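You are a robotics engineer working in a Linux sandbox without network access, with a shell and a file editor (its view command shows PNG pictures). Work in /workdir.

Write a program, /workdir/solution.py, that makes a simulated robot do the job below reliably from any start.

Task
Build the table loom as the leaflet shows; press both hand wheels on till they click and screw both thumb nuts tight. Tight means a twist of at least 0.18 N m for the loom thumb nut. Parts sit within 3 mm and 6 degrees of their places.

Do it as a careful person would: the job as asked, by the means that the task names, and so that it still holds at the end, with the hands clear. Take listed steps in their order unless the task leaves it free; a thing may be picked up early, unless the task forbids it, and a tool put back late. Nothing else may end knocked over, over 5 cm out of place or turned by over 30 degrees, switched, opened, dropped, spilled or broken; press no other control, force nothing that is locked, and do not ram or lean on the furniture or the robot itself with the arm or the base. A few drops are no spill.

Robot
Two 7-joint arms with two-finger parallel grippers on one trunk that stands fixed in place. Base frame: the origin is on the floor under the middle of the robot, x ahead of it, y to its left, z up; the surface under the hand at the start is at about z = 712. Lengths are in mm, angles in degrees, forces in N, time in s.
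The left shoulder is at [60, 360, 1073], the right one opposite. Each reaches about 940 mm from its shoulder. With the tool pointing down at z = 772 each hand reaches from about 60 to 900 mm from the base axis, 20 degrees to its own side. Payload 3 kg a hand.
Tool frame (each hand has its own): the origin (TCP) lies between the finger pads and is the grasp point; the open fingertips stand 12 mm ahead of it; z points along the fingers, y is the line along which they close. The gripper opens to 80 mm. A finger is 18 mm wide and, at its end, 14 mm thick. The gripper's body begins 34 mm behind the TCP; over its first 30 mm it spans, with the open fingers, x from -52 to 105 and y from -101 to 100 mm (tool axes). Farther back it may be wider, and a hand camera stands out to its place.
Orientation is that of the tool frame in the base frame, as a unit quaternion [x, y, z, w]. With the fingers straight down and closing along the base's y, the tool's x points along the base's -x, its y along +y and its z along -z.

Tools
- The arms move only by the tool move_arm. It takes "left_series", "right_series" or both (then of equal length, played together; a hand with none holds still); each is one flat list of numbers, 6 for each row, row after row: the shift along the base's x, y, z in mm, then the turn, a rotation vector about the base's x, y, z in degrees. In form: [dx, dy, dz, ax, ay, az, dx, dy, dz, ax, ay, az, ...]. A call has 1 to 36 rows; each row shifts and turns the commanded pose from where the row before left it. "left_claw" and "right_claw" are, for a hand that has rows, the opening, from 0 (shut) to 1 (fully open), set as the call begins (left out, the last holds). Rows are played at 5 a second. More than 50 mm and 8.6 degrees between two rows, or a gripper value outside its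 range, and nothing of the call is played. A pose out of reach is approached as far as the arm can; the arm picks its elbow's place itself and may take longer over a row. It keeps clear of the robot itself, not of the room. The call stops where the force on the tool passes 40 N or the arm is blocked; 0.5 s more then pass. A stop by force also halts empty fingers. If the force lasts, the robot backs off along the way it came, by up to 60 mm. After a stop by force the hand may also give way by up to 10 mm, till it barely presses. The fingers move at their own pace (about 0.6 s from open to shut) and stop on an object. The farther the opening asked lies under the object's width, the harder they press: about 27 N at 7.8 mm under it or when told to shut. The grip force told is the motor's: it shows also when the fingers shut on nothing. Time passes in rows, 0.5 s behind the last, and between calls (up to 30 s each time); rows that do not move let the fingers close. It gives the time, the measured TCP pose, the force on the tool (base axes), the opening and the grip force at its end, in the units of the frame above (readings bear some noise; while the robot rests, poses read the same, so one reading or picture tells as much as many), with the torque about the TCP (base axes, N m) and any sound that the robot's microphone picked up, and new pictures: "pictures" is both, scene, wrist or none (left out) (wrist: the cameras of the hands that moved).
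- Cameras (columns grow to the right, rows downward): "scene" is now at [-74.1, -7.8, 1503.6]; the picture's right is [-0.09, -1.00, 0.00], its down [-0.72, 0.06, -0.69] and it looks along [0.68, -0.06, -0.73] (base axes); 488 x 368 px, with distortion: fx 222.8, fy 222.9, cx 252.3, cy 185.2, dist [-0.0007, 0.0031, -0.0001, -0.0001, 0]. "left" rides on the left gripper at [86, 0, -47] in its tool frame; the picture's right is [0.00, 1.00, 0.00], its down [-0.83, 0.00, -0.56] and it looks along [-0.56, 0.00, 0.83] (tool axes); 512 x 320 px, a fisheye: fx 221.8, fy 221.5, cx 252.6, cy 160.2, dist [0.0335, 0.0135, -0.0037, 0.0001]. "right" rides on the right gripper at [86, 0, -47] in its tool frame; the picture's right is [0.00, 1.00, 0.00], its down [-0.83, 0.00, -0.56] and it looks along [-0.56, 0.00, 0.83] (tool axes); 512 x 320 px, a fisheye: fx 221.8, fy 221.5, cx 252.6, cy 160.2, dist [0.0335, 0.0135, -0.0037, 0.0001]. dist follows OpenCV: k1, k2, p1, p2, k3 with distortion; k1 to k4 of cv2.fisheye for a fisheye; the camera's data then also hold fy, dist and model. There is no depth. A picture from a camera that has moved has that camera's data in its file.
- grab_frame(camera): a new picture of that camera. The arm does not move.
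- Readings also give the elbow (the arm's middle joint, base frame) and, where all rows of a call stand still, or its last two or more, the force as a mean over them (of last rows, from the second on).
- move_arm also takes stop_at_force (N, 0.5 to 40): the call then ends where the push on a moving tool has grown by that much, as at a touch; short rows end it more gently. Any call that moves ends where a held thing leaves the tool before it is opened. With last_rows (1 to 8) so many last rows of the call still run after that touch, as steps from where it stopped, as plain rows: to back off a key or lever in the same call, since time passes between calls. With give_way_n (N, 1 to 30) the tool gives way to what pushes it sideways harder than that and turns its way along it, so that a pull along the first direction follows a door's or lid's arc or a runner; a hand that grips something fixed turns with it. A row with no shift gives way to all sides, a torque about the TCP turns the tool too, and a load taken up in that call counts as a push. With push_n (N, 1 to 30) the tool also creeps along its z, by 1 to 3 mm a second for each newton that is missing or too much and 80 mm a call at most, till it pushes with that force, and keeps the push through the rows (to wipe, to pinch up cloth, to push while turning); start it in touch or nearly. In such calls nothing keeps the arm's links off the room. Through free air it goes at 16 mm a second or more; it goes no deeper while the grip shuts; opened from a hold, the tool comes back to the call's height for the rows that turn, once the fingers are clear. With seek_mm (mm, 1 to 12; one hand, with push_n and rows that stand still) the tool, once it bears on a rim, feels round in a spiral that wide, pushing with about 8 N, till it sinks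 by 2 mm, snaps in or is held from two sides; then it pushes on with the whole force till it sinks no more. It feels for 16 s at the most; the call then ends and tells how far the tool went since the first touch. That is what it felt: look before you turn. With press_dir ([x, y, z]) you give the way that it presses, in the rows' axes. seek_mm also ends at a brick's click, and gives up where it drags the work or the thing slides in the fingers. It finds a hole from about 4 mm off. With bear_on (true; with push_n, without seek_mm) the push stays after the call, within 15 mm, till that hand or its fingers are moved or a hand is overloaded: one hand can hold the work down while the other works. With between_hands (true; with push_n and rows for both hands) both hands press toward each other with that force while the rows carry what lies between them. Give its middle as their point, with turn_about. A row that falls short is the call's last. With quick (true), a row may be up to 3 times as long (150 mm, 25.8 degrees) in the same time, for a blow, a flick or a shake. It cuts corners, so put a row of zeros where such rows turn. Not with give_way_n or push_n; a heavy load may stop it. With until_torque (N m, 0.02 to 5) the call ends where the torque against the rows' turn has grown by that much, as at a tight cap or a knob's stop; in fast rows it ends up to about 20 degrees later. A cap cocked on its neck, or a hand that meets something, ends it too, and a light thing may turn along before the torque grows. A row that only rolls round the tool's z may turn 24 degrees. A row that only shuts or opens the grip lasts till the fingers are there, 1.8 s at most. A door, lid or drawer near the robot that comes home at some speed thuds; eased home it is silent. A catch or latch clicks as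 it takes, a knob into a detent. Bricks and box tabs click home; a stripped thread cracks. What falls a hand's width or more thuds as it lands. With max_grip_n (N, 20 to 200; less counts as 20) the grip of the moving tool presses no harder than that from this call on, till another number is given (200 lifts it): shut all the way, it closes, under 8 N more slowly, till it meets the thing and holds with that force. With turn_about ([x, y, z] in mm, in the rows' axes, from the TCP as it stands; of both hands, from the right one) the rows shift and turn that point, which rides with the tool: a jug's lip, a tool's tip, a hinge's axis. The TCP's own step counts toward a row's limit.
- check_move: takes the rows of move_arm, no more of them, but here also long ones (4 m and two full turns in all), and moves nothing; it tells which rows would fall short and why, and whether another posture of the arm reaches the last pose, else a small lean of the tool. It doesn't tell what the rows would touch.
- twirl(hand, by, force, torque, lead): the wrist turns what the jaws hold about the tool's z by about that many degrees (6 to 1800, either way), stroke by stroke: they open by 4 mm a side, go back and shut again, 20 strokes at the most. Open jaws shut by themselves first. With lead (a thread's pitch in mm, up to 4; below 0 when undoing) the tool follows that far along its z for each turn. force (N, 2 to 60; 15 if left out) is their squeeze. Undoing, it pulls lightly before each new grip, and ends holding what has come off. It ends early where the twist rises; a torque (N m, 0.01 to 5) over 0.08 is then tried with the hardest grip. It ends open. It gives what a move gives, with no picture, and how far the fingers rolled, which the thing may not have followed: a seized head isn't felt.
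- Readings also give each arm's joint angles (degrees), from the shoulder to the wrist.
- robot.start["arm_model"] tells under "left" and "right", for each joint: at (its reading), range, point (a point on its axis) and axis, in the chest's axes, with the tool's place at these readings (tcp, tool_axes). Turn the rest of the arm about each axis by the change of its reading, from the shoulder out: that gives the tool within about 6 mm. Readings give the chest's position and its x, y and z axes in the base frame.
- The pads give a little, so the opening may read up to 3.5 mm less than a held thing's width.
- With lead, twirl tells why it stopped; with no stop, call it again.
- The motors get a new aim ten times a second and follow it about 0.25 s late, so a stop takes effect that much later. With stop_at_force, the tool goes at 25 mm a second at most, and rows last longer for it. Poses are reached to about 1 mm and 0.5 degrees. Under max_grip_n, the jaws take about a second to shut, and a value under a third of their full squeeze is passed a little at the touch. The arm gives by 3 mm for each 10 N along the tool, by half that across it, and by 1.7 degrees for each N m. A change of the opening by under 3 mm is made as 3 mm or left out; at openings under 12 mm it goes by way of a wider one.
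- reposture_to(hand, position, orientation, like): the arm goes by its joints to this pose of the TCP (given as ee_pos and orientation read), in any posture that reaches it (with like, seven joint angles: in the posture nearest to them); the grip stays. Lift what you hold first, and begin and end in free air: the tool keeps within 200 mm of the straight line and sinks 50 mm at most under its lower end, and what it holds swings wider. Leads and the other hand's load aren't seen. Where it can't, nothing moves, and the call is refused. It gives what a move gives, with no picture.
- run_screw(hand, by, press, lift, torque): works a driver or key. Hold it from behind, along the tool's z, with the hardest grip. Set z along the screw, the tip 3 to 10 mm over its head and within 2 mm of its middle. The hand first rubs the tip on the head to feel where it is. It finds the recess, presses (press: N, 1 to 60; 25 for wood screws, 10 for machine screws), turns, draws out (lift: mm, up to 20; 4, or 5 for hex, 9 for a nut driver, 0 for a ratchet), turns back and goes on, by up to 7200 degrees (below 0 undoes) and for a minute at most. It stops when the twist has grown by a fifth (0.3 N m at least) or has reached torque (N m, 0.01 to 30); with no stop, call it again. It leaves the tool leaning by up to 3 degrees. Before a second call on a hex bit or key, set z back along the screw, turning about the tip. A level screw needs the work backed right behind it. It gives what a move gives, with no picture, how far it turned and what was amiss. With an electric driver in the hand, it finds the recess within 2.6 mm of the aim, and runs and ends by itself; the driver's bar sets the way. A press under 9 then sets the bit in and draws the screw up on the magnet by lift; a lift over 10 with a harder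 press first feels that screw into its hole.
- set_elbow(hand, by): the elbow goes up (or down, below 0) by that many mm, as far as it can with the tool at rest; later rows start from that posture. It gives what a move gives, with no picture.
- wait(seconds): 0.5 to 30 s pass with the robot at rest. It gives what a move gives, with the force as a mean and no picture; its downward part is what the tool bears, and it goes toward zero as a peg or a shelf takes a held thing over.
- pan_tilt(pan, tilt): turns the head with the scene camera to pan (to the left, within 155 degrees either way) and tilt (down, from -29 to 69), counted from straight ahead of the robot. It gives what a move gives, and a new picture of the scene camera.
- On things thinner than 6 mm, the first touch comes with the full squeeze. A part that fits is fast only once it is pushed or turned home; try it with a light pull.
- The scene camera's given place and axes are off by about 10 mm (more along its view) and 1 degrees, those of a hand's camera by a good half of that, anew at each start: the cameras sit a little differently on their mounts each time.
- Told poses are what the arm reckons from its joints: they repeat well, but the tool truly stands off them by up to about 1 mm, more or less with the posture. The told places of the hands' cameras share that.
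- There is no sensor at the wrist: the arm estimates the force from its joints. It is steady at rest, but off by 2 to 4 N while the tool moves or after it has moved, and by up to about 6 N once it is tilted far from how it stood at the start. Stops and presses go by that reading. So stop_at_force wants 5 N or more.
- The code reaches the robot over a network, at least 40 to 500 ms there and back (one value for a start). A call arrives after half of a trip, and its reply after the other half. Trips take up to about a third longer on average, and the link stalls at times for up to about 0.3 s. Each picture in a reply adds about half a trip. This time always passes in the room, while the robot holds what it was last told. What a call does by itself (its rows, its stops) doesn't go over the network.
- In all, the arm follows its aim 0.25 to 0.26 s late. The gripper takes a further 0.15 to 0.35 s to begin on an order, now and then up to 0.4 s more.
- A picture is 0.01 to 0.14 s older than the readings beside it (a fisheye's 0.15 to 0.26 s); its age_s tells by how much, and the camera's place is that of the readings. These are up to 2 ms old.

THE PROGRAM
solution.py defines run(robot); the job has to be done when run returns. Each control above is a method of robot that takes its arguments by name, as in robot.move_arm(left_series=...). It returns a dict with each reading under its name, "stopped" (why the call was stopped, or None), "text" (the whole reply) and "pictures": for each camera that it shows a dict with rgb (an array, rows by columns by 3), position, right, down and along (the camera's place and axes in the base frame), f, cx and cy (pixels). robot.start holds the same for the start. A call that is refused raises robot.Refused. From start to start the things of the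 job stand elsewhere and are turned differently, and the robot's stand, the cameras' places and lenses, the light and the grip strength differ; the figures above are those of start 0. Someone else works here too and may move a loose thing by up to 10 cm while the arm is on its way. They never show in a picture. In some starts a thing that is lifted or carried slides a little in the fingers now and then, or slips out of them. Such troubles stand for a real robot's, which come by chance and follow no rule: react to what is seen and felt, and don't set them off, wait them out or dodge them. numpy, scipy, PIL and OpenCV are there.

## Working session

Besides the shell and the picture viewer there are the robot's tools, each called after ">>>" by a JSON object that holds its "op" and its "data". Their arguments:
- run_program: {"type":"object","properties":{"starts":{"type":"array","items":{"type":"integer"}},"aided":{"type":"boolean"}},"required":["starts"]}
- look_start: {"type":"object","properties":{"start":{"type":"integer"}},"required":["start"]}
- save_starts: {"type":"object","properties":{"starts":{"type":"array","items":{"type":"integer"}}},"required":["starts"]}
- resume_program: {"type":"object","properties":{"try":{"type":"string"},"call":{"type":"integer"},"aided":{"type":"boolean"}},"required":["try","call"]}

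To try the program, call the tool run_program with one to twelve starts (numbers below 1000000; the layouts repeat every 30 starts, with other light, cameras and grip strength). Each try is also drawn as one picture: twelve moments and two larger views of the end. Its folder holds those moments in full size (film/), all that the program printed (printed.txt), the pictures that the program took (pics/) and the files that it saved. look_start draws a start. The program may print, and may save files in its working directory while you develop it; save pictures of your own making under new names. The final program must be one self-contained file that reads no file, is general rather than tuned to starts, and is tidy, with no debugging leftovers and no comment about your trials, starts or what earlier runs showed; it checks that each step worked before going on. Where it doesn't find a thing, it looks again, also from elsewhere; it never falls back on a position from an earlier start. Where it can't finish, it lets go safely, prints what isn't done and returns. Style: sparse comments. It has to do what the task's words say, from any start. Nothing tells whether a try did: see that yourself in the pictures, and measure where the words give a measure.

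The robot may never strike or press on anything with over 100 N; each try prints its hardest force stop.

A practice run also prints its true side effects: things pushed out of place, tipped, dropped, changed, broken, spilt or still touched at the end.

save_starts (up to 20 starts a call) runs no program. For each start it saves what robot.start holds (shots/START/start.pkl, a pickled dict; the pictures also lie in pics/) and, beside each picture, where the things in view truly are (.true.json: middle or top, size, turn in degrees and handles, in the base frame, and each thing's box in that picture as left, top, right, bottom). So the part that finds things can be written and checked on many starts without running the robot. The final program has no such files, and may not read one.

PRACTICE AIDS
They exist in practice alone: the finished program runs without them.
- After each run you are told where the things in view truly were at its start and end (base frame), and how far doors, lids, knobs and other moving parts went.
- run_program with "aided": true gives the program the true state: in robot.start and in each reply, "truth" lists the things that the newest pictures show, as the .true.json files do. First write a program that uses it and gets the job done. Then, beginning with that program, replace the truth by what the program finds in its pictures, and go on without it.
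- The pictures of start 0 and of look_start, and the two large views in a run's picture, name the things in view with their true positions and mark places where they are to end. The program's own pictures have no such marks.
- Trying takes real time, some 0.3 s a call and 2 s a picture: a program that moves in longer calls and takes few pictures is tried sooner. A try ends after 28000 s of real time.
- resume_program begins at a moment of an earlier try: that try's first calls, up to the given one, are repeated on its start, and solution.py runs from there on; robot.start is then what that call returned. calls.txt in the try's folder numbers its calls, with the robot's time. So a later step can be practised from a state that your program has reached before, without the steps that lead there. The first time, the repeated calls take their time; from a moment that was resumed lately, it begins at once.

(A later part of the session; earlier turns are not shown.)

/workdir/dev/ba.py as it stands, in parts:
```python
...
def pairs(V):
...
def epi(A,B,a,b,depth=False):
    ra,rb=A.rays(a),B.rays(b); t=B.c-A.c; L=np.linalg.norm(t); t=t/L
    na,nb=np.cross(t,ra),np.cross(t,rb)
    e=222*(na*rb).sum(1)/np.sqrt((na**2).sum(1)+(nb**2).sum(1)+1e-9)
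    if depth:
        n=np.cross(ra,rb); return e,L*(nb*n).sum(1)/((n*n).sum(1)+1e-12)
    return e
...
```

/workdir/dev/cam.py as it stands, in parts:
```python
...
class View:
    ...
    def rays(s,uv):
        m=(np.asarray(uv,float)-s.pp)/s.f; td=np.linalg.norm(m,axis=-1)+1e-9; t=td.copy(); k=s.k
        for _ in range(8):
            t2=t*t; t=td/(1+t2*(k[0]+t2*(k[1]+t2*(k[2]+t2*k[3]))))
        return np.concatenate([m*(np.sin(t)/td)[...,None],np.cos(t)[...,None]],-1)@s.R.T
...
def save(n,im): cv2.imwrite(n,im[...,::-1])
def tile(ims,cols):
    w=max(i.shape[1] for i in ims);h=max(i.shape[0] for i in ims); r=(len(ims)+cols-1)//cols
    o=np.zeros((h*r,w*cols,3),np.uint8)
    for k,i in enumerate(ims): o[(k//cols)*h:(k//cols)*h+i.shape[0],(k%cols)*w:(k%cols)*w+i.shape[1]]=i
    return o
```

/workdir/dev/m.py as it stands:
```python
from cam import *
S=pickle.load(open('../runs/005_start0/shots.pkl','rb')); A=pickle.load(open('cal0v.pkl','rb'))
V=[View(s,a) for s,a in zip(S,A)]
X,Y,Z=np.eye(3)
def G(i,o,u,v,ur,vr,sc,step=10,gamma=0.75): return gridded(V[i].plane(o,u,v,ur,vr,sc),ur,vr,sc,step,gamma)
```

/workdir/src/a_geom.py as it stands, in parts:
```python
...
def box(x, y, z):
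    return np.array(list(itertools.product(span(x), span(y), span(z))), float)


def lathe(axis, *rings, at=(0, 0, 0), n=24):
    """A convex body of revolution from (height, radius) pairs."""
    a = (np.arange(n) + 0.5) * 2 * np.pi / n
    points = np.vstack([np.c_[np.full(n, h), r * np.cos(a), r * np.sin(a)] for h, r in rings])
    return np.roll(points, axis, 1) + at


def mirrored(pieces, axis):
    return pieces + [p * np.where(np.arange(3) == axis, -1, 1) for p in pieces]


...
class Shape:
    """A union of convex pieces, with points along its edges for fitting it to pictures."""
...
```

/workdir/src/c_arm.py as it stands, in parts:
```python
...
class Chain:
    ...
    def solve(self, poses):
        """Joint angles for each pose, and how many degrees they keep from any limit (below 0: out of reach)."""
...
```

View /workdir/tmp/a.png

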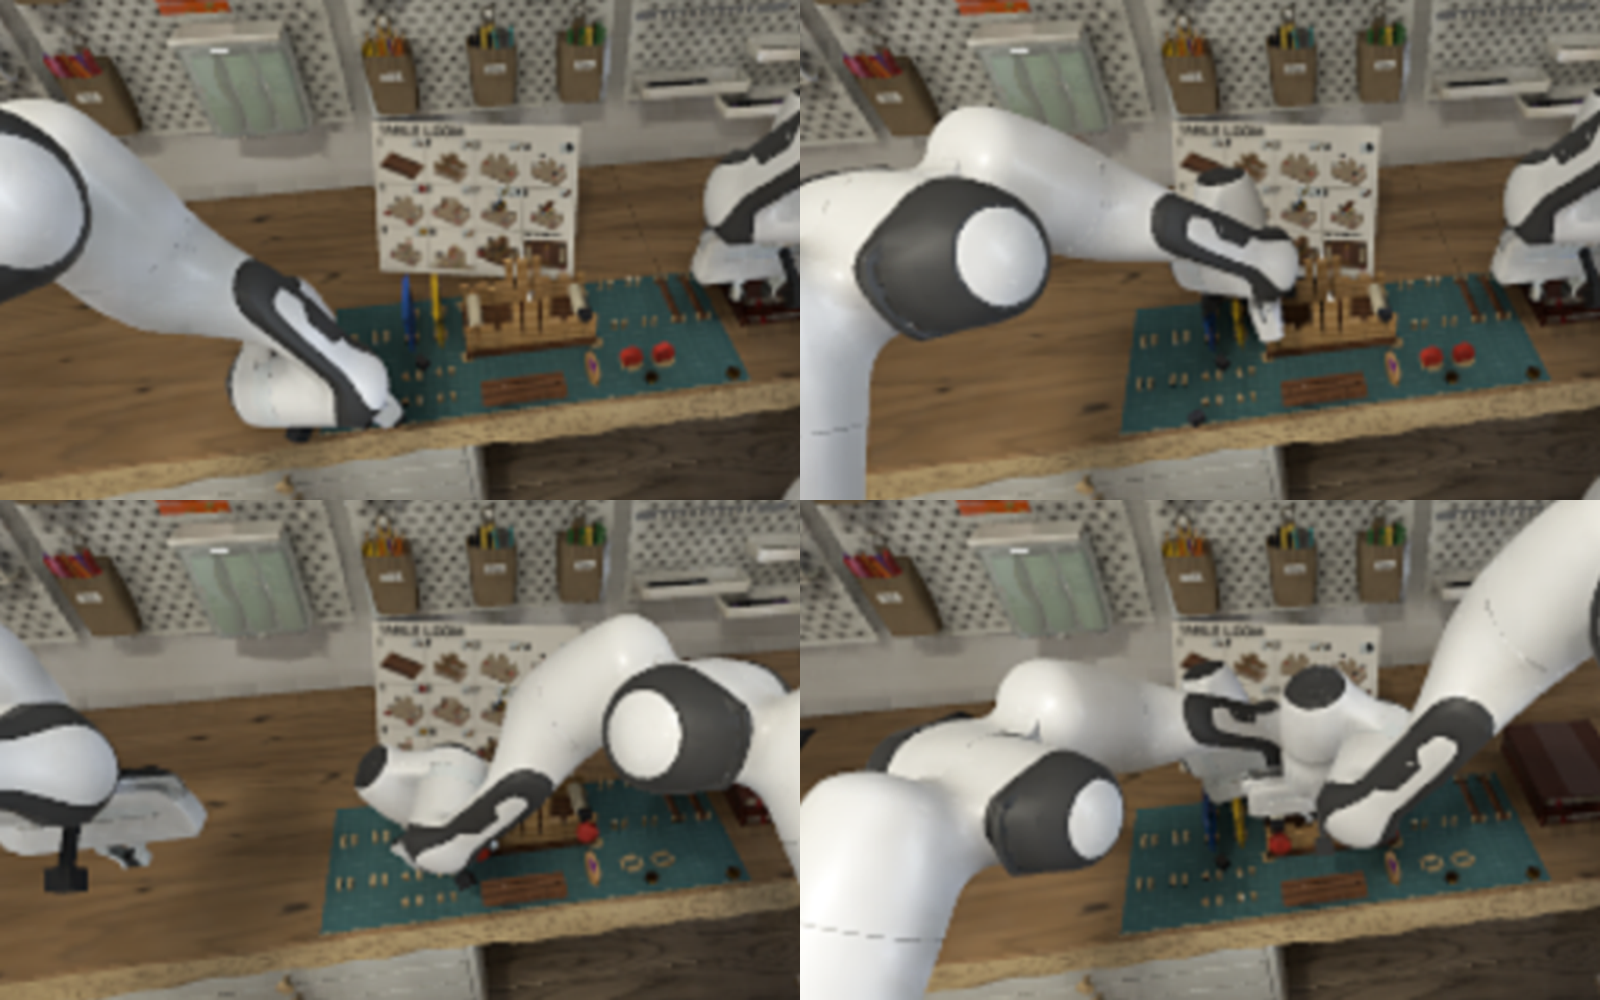

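```bash
cd /workdir/dev; python3 -c "
from m import *
o=np.array([715,-110,732.])
def T(i,z,yr,xr,sc): return G(i,o+[0,0,z],Y,X,yr,xr,sc,gamma=0.6)
save('../tmp/a.png',tile([T(11,-2,(400,120),(-30,-230),3.5),T(13,-14,(400,120),(170,-30),3.5),T(43,-14,(-130,-410),(-30,-230),3.5),T(41,-14,(-200,-480),(170,-30),3.5)],2))
def tri(obs):
    A=np.zeros((3,3));b=np.zeros(3)
    for i,uv in obs:
        r=V[i].rays(uv); M=np.eye(3)-np.outer(r,r); A+=M; b+=M@V[i].c
    return np.linalg.solve(A,b)
import ba
W=[v for v in V if v.p['cam']=='right']; P=ba.pairs(W[:14]); pts=[]
for i,j,a,b in P:
    e,d=ba.epi(W[i],W[j],a,b,True); ra=W[i].rays(a); k=(abs(e)<0.6)&((ra*W[j].rays(b)).sum(1)<0.97); pts.append((W[i].c+ra*d[:,None])[k])
p=np.vstack(pts); q=p[(p[:,0]>860)&(p[:,0]<1050)&(p[:,2]>730)&(abs(p[:,1]+110)<170)]
r=least_squares(lambda x:q[:,0]-x[0]-x[1]*(q[:,2]-712)-x[2]*(q[:,1]+110),[860,.5,0],loss='cauchy'); print(len(q),r.x,np.degrees(np.arctan(r.x[1])))
a=np.arctan(r.x[1]); save('../tmp/b.png',tile([G(30,[r.x[0],-110,712],Y,[np.sin(a),0,np.cos(a)],(220,-220),(280,-20),2,20),G(9,[715,60,712],X,Z,(100,400),(280,-20),2,20)],2))
"
```

```text
614 [ 8.72184530e+02  5.79863342e-01 -5.75029189e-02] 30.10787384867237
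```

View /workdir/tmp/a.png

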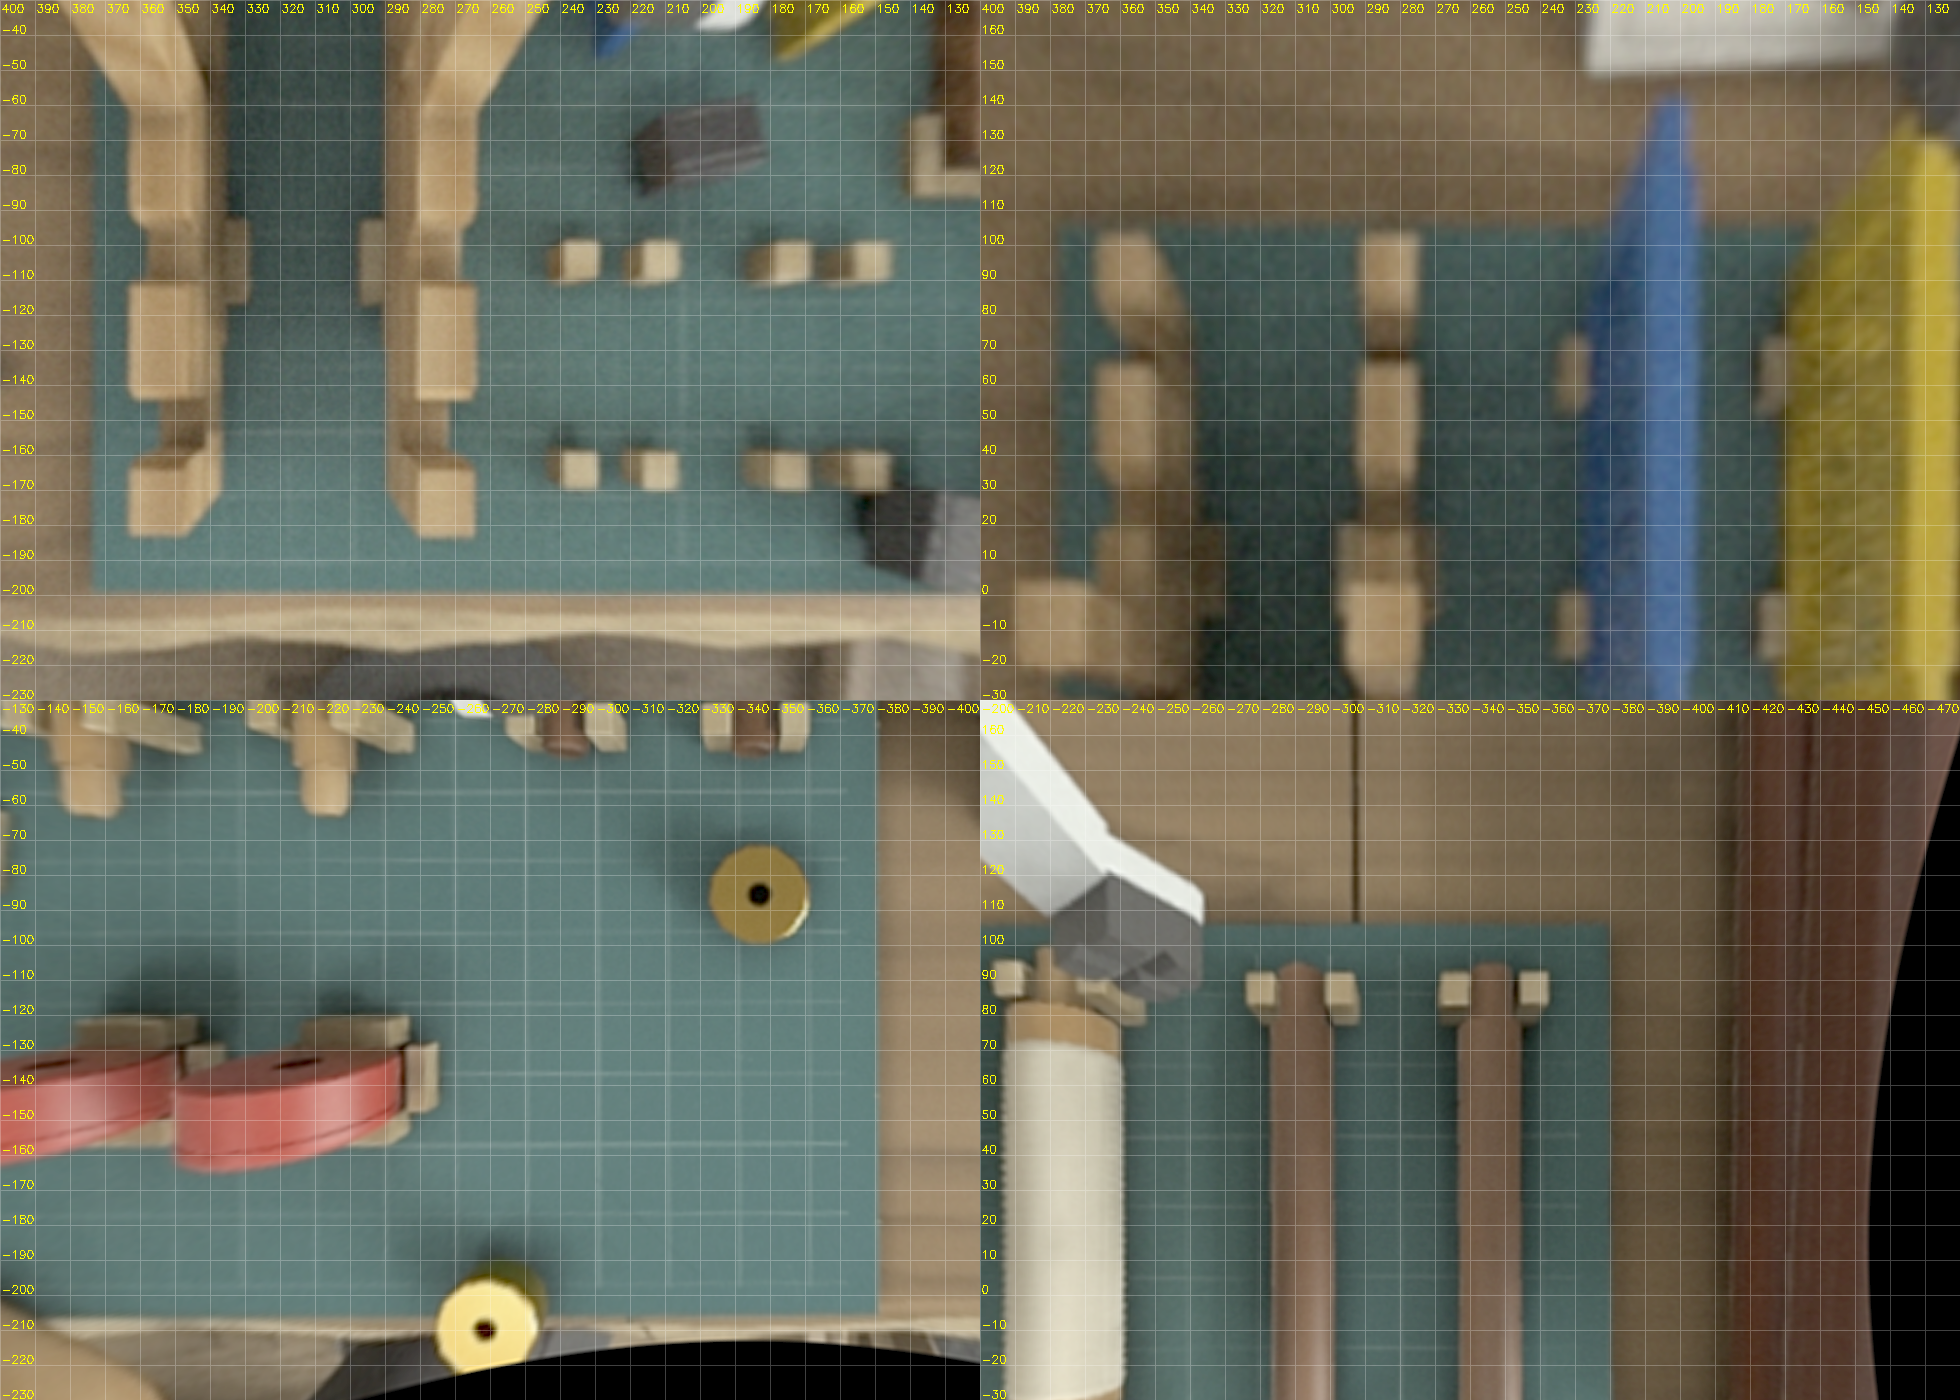

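View /workdir/tmp/b.png

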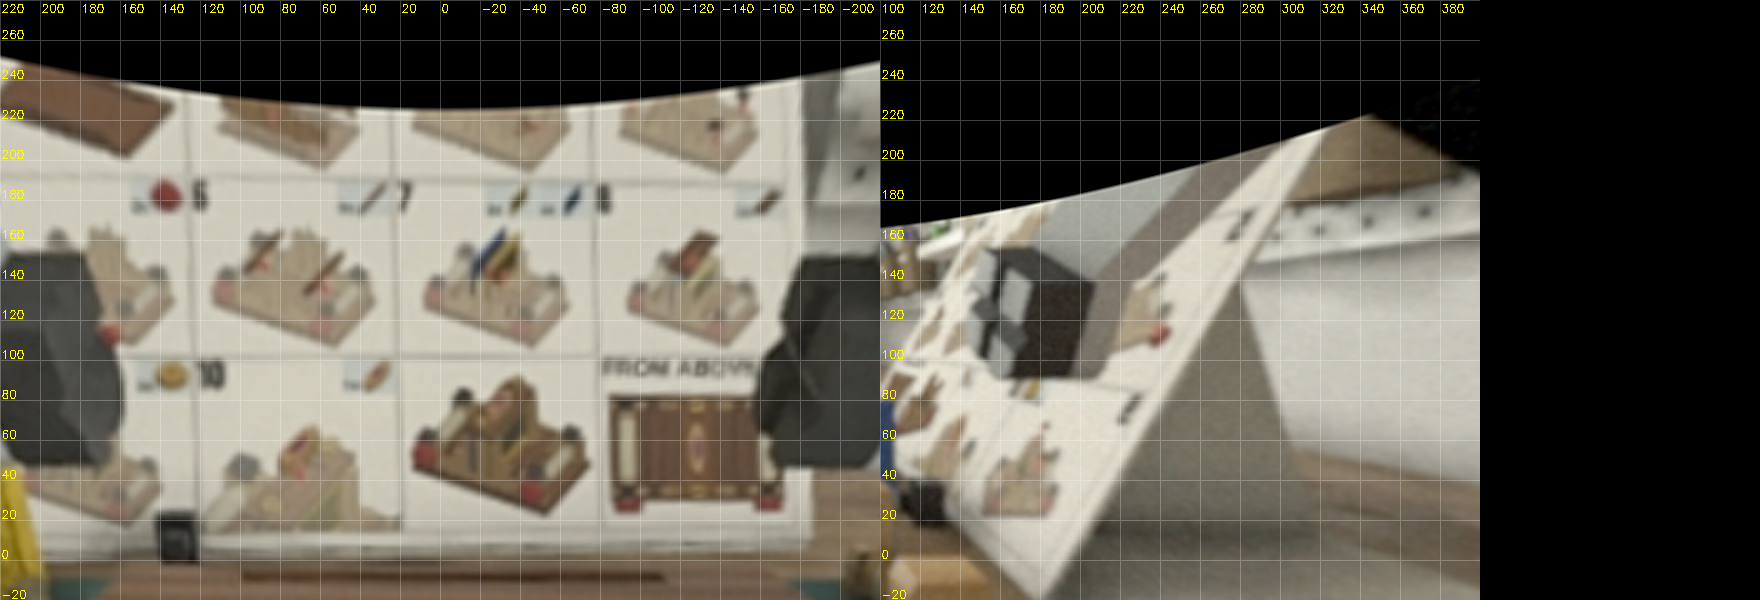

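```bash
cd /workdir/src; cat > b_parts.py <<'E'

# ---------------------------------------------------------------- the kit
# The kit's frame lies in the middle of the loom base's top, x along the beams, away from their stubs.

MAT_Z, TABLE_Z = -14.0, -20.0
MAT_X, MAT_Y = (-205.0, 105.0), (-380.0, 380.0)


def tooth(x0, x1, z0, z1, lead0=2.0, lead1=2.0):
    outline = [(x0, z0), (x1, z0), (x0, z1 - 1.5 * lead0), (x0 + lead0, z1), (x1, z1 - 1.5 * lead1), (x1 - lead1, z1)]
    return np.array([(x, y, z) for x, z in outline for y in (-6, 6)], float)


def flat(outline, z):
    return np.array([(x, y, h) for x, y in outline for h in np.atleast_1d(z)], float)


def oblong(x, y, z):
    return box(x, y, (z,))[[0, 1, 3, 2]]


def boat(quarter):
    half = quarter + [(-x, y) for x, y in quarter[::-1] if x]
    return half + [(x, -y) for x, y in half[::-1] if y]


SHAPES = {
    "side": Shape([box(80, 6, (-10, 0)), box(122, 6, (0, 22)), tooth(-12.6, 12.6, 22, 102),
                   lathe(2, (102, 3), (121, 3), (123, 1.5), n=12)]
                  + mirrored([box((19.4, 34), 6, (22, 50)), tooth(19.4, 34, 50, 102, 2, 0), tooth(34, 55.6, 22, 50, 0, 2),
                              box((55.6, 68.4), 6, (22, 37)), tooth(68.4, 93.6, 22, 50),
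                              box((93.6, 106.4), 6, (22, 24)), tooth(106.4, 122, 22, 50, 2, 0)], 0)),
    "beam": Shape([lathe(0, (-45, 13), (45, 13)), lathe(0, (-53.5, 12), (53.5, 12)),
                   lathe(0, (-72.5, 6), (68, 6)), lathe(0, (-84.5, 2.5), (-82.5, 4.5), (-72, 4.5))]),
    "rod": Shape([lathe(0, (-53.5, 7), (-52, 8), (52, 8), (53.5, 7)), lathe(0, (-67, 6), (67, 6))]),
    "heddle": Shape([box(66.5, 3, (0, 79)), box(52, 5, (0, 11)), box(52, 5, (68, 79))]),
    "key": Shape([box(13, 6.6, (-1, 13)), box(5.9, 5.5, (-13, -1))] + mirrored([box(13, (6.6, 9.2), (-5, 13))], 1), 1.3),
    "wheel": Shape([lathe(0, (-9, 19.6), (9, 19.6), n=32)], 1.5, [(lathe(0, (9, 4.7), n=16), X)]),
    "bar": Shape([box(74, 26, 5)], marks=[(oblong(39, 12, 5), Z)]
                 + [(lathe(2, (5, 3.7), at=(x, 0, 0), n=16), Z) for x in (-60, 60)]),
    "nut": Shape([lathe(2, (-6.5, 12.8), (6.5, 12.8), n=48)], 1.5,
                 [(lathe(2, (6.5 * s, 3.1), n=16), s * Z) for s in (-1, 1)]),
    "shuttle": Shape([flat(boat([(38, 0), (31, 7), (18, 11)]), (-8.5, 7.7))], 1.5,
                     [(flat(boat([(17, 2.2), (0, 4.8)]), 8.2), Z)]),
}


def posts(places, x, y, height):
    return [box(x, y, (MAT_Z, MAT_Z + height)) + (a, b, 0) for a, b in places]


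def nest_posts(xs, ys, apart, x, y, height):
    return posts([(a, b + s * apart) for a in xs for b in ys for s in (-1, 1)], x, y, height)


BASE = Shape([box(75, 125, (MAT_Z, 0))], 3.0, [(oblong((x - 6.4, x + 6.4), 80.4, 0), Z) for x in (-60, 60)])
MAT = Shape([box(MAT_X, MAT_Y, (TABLE_Z, MAT_Z))], 6.0)
HOLDERS = [Shape(pieces, 2.5) for pieces in (
    nest_posts((-165, -105), (170, 230), 11.4, 5, 5, 12),
    nest_posts((-105, 5), (285, 345), 10.4, 12, 4, 10),
    nest_posts((-11, 61), (170, 225), 9.4, 9, 4, 10),
    nest_posts((-41, 81), (-175, -235), 10.4, 4, 4, 19),
    nest_posts((-41, 81), (-295, -345), 10.4, 4, 4, 14),
    posts([(x, y) for x in (-148, -122) for y in (-175, -235)], 3.5, 12, 10)
    + nest_posts((-135,), (-175, -235), 18.5, 9, 3, 5),
    mirrored(mirrored([box((75.4, 83.4), (108, 133.4), (MAT_Z, -8)), box((58, 75.4), (125.4, 133.4), (MAT_Z, -8))], 0), 1),
)]

E
cat > ../dev/t3.py <<'E'
import pickle,numpy as np,cv2
from cam import tile,save
ims=[]
for s in range(30):
    d=pickle.load(open(f'../shots/{s}/start.pkl','rb'))
    im=d['pictures']['scene']['rgb'][80:235,140:400].copy()
    im=cv2.resize(im,None,fx=1.5,fy=1.5,interpolation=cv2.INTER_CUBIC); cv2.putText(im,str(s),(5,20),0,0.7,(255,255,0),2); ims.append(im)
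save('../tmp/a.png',tile(ims,5))
E
cd ../dev; python3 t3.py
```

```text
(no output)
```

View /workdir/tmp/a.png

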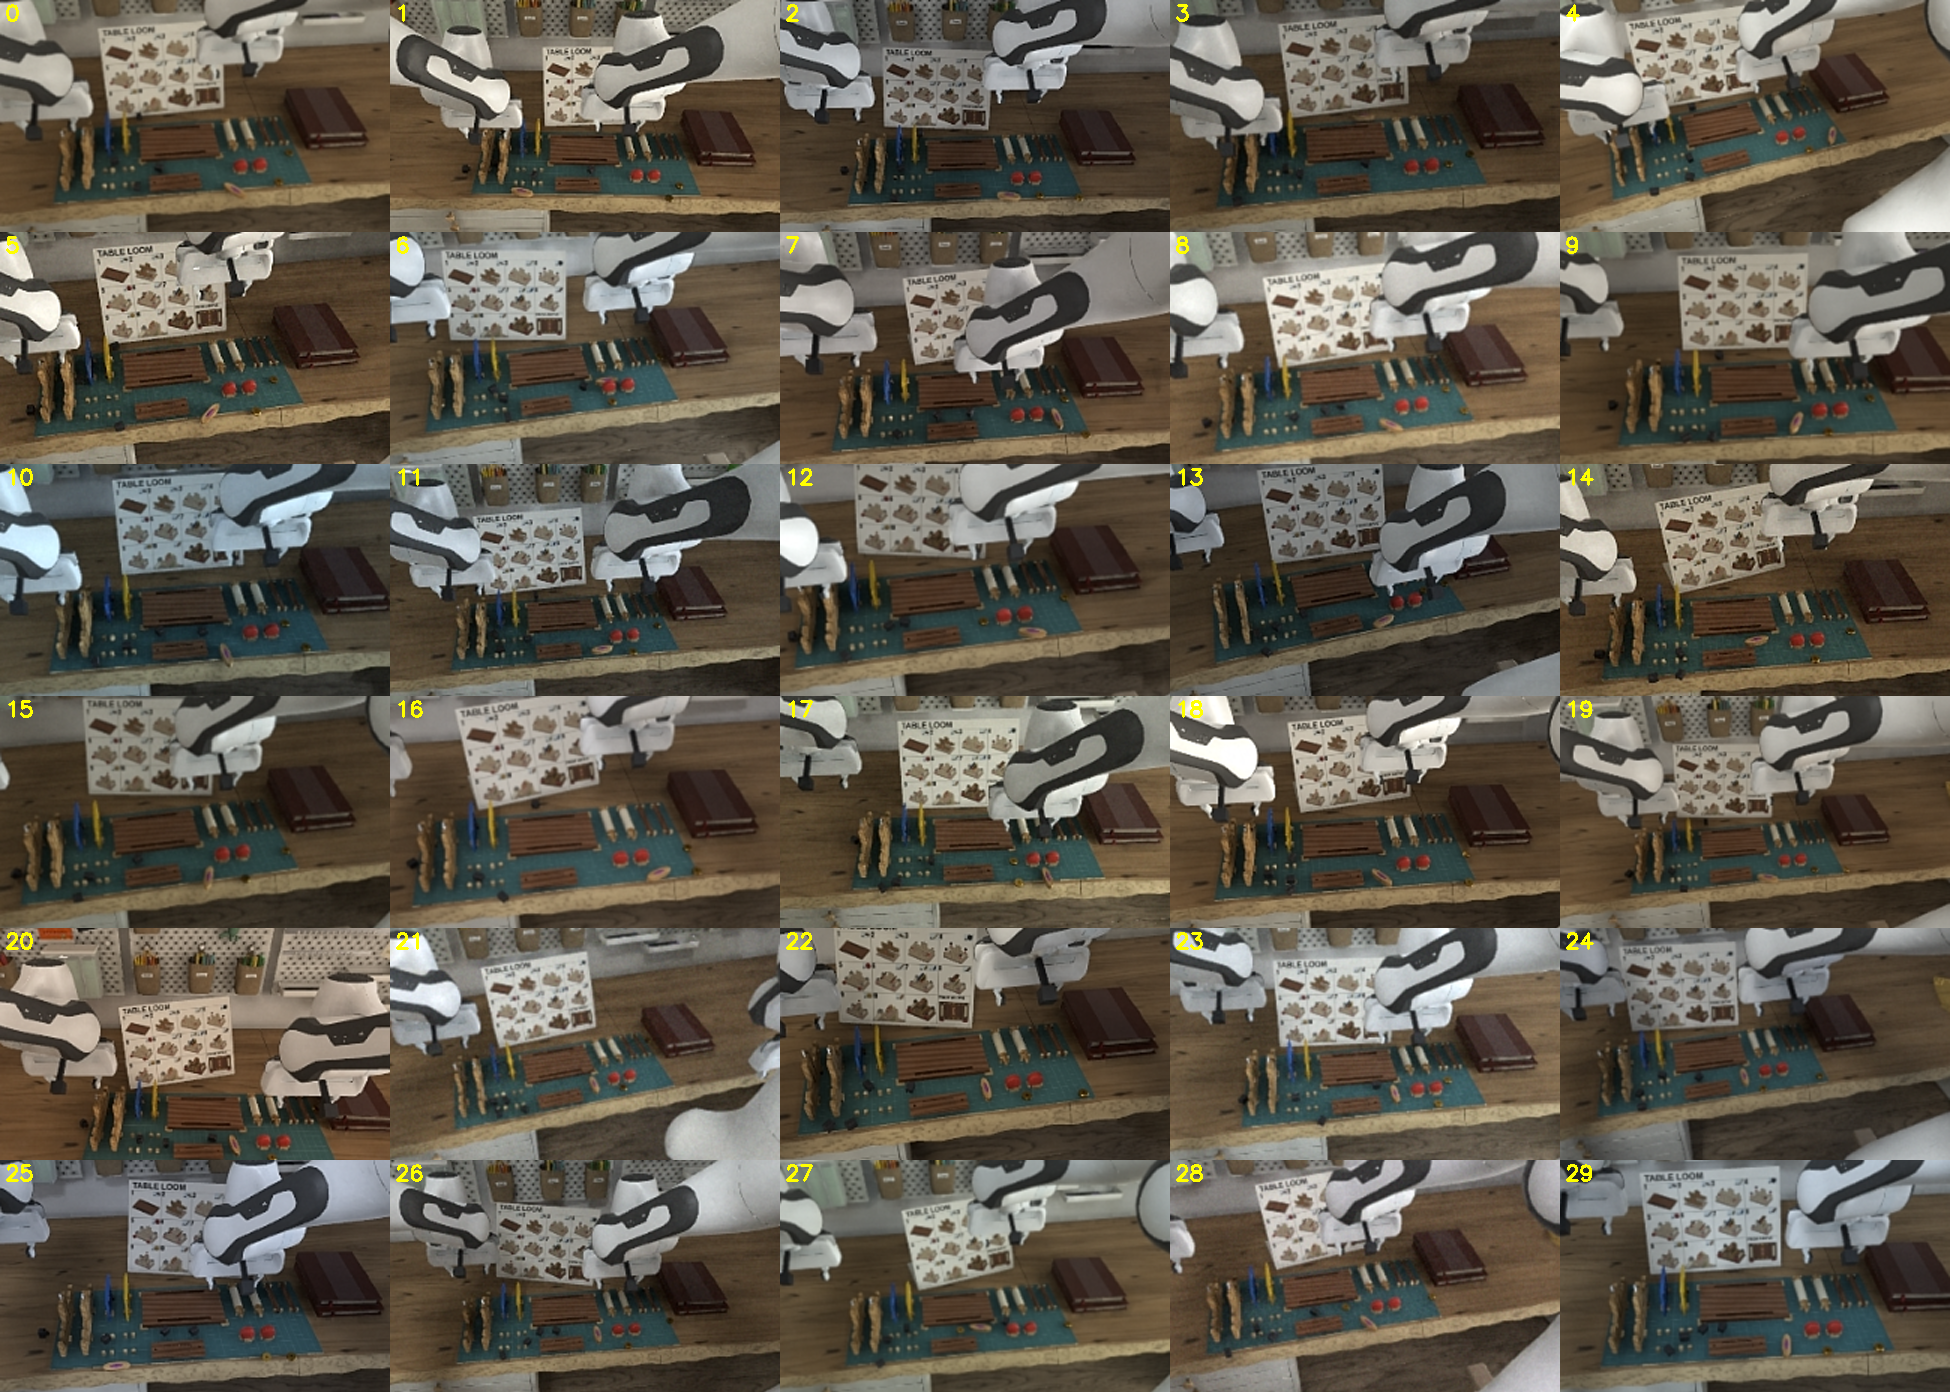

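```bash
cd /workdir; ls; ls src dev runs; wc -l src/* dev/*
```

```text
dev
pics
runs
shots
solution.py
src
start0
tab.py
tmp
up.py
dev:
am.py
ba.py
ba2.py
cal0.pkl
cal0v.pkl
cam.py
e1.py
e2.py
e3.py
lib0.py
m.py
t1.py
t2.py
t3.py
x0.py
x1.py
x2.py
x3.py

runs:
004_start0
005_start0
006_start0
007_start22
008_start22
009_start22

src:
a_geom.py
b_parts.py
c_arm.py
  196 src/a_geom.py
   68 src/b_parts.py
  143 src/c_arm.py
    1 dev/am.py
   41 dev/ba.py
   29 dev/ba2.py
    1 dev/cal0.pkl
   20 dev/cal0v.pkl
   50 dev/cam.py
   11 dev/e1.py
   58 dev/e2.py
   30 dev/e3.py
   30 dev/lib0.py
    5 dev/m.py
    6 dev/t1.py
    8 dev/t2.py
    8 dev/t3.py
   25 dev/x0.py
   17 dev/x1.py
   26 dev/x2.py
   37 dev/x3.py
  810 total
```

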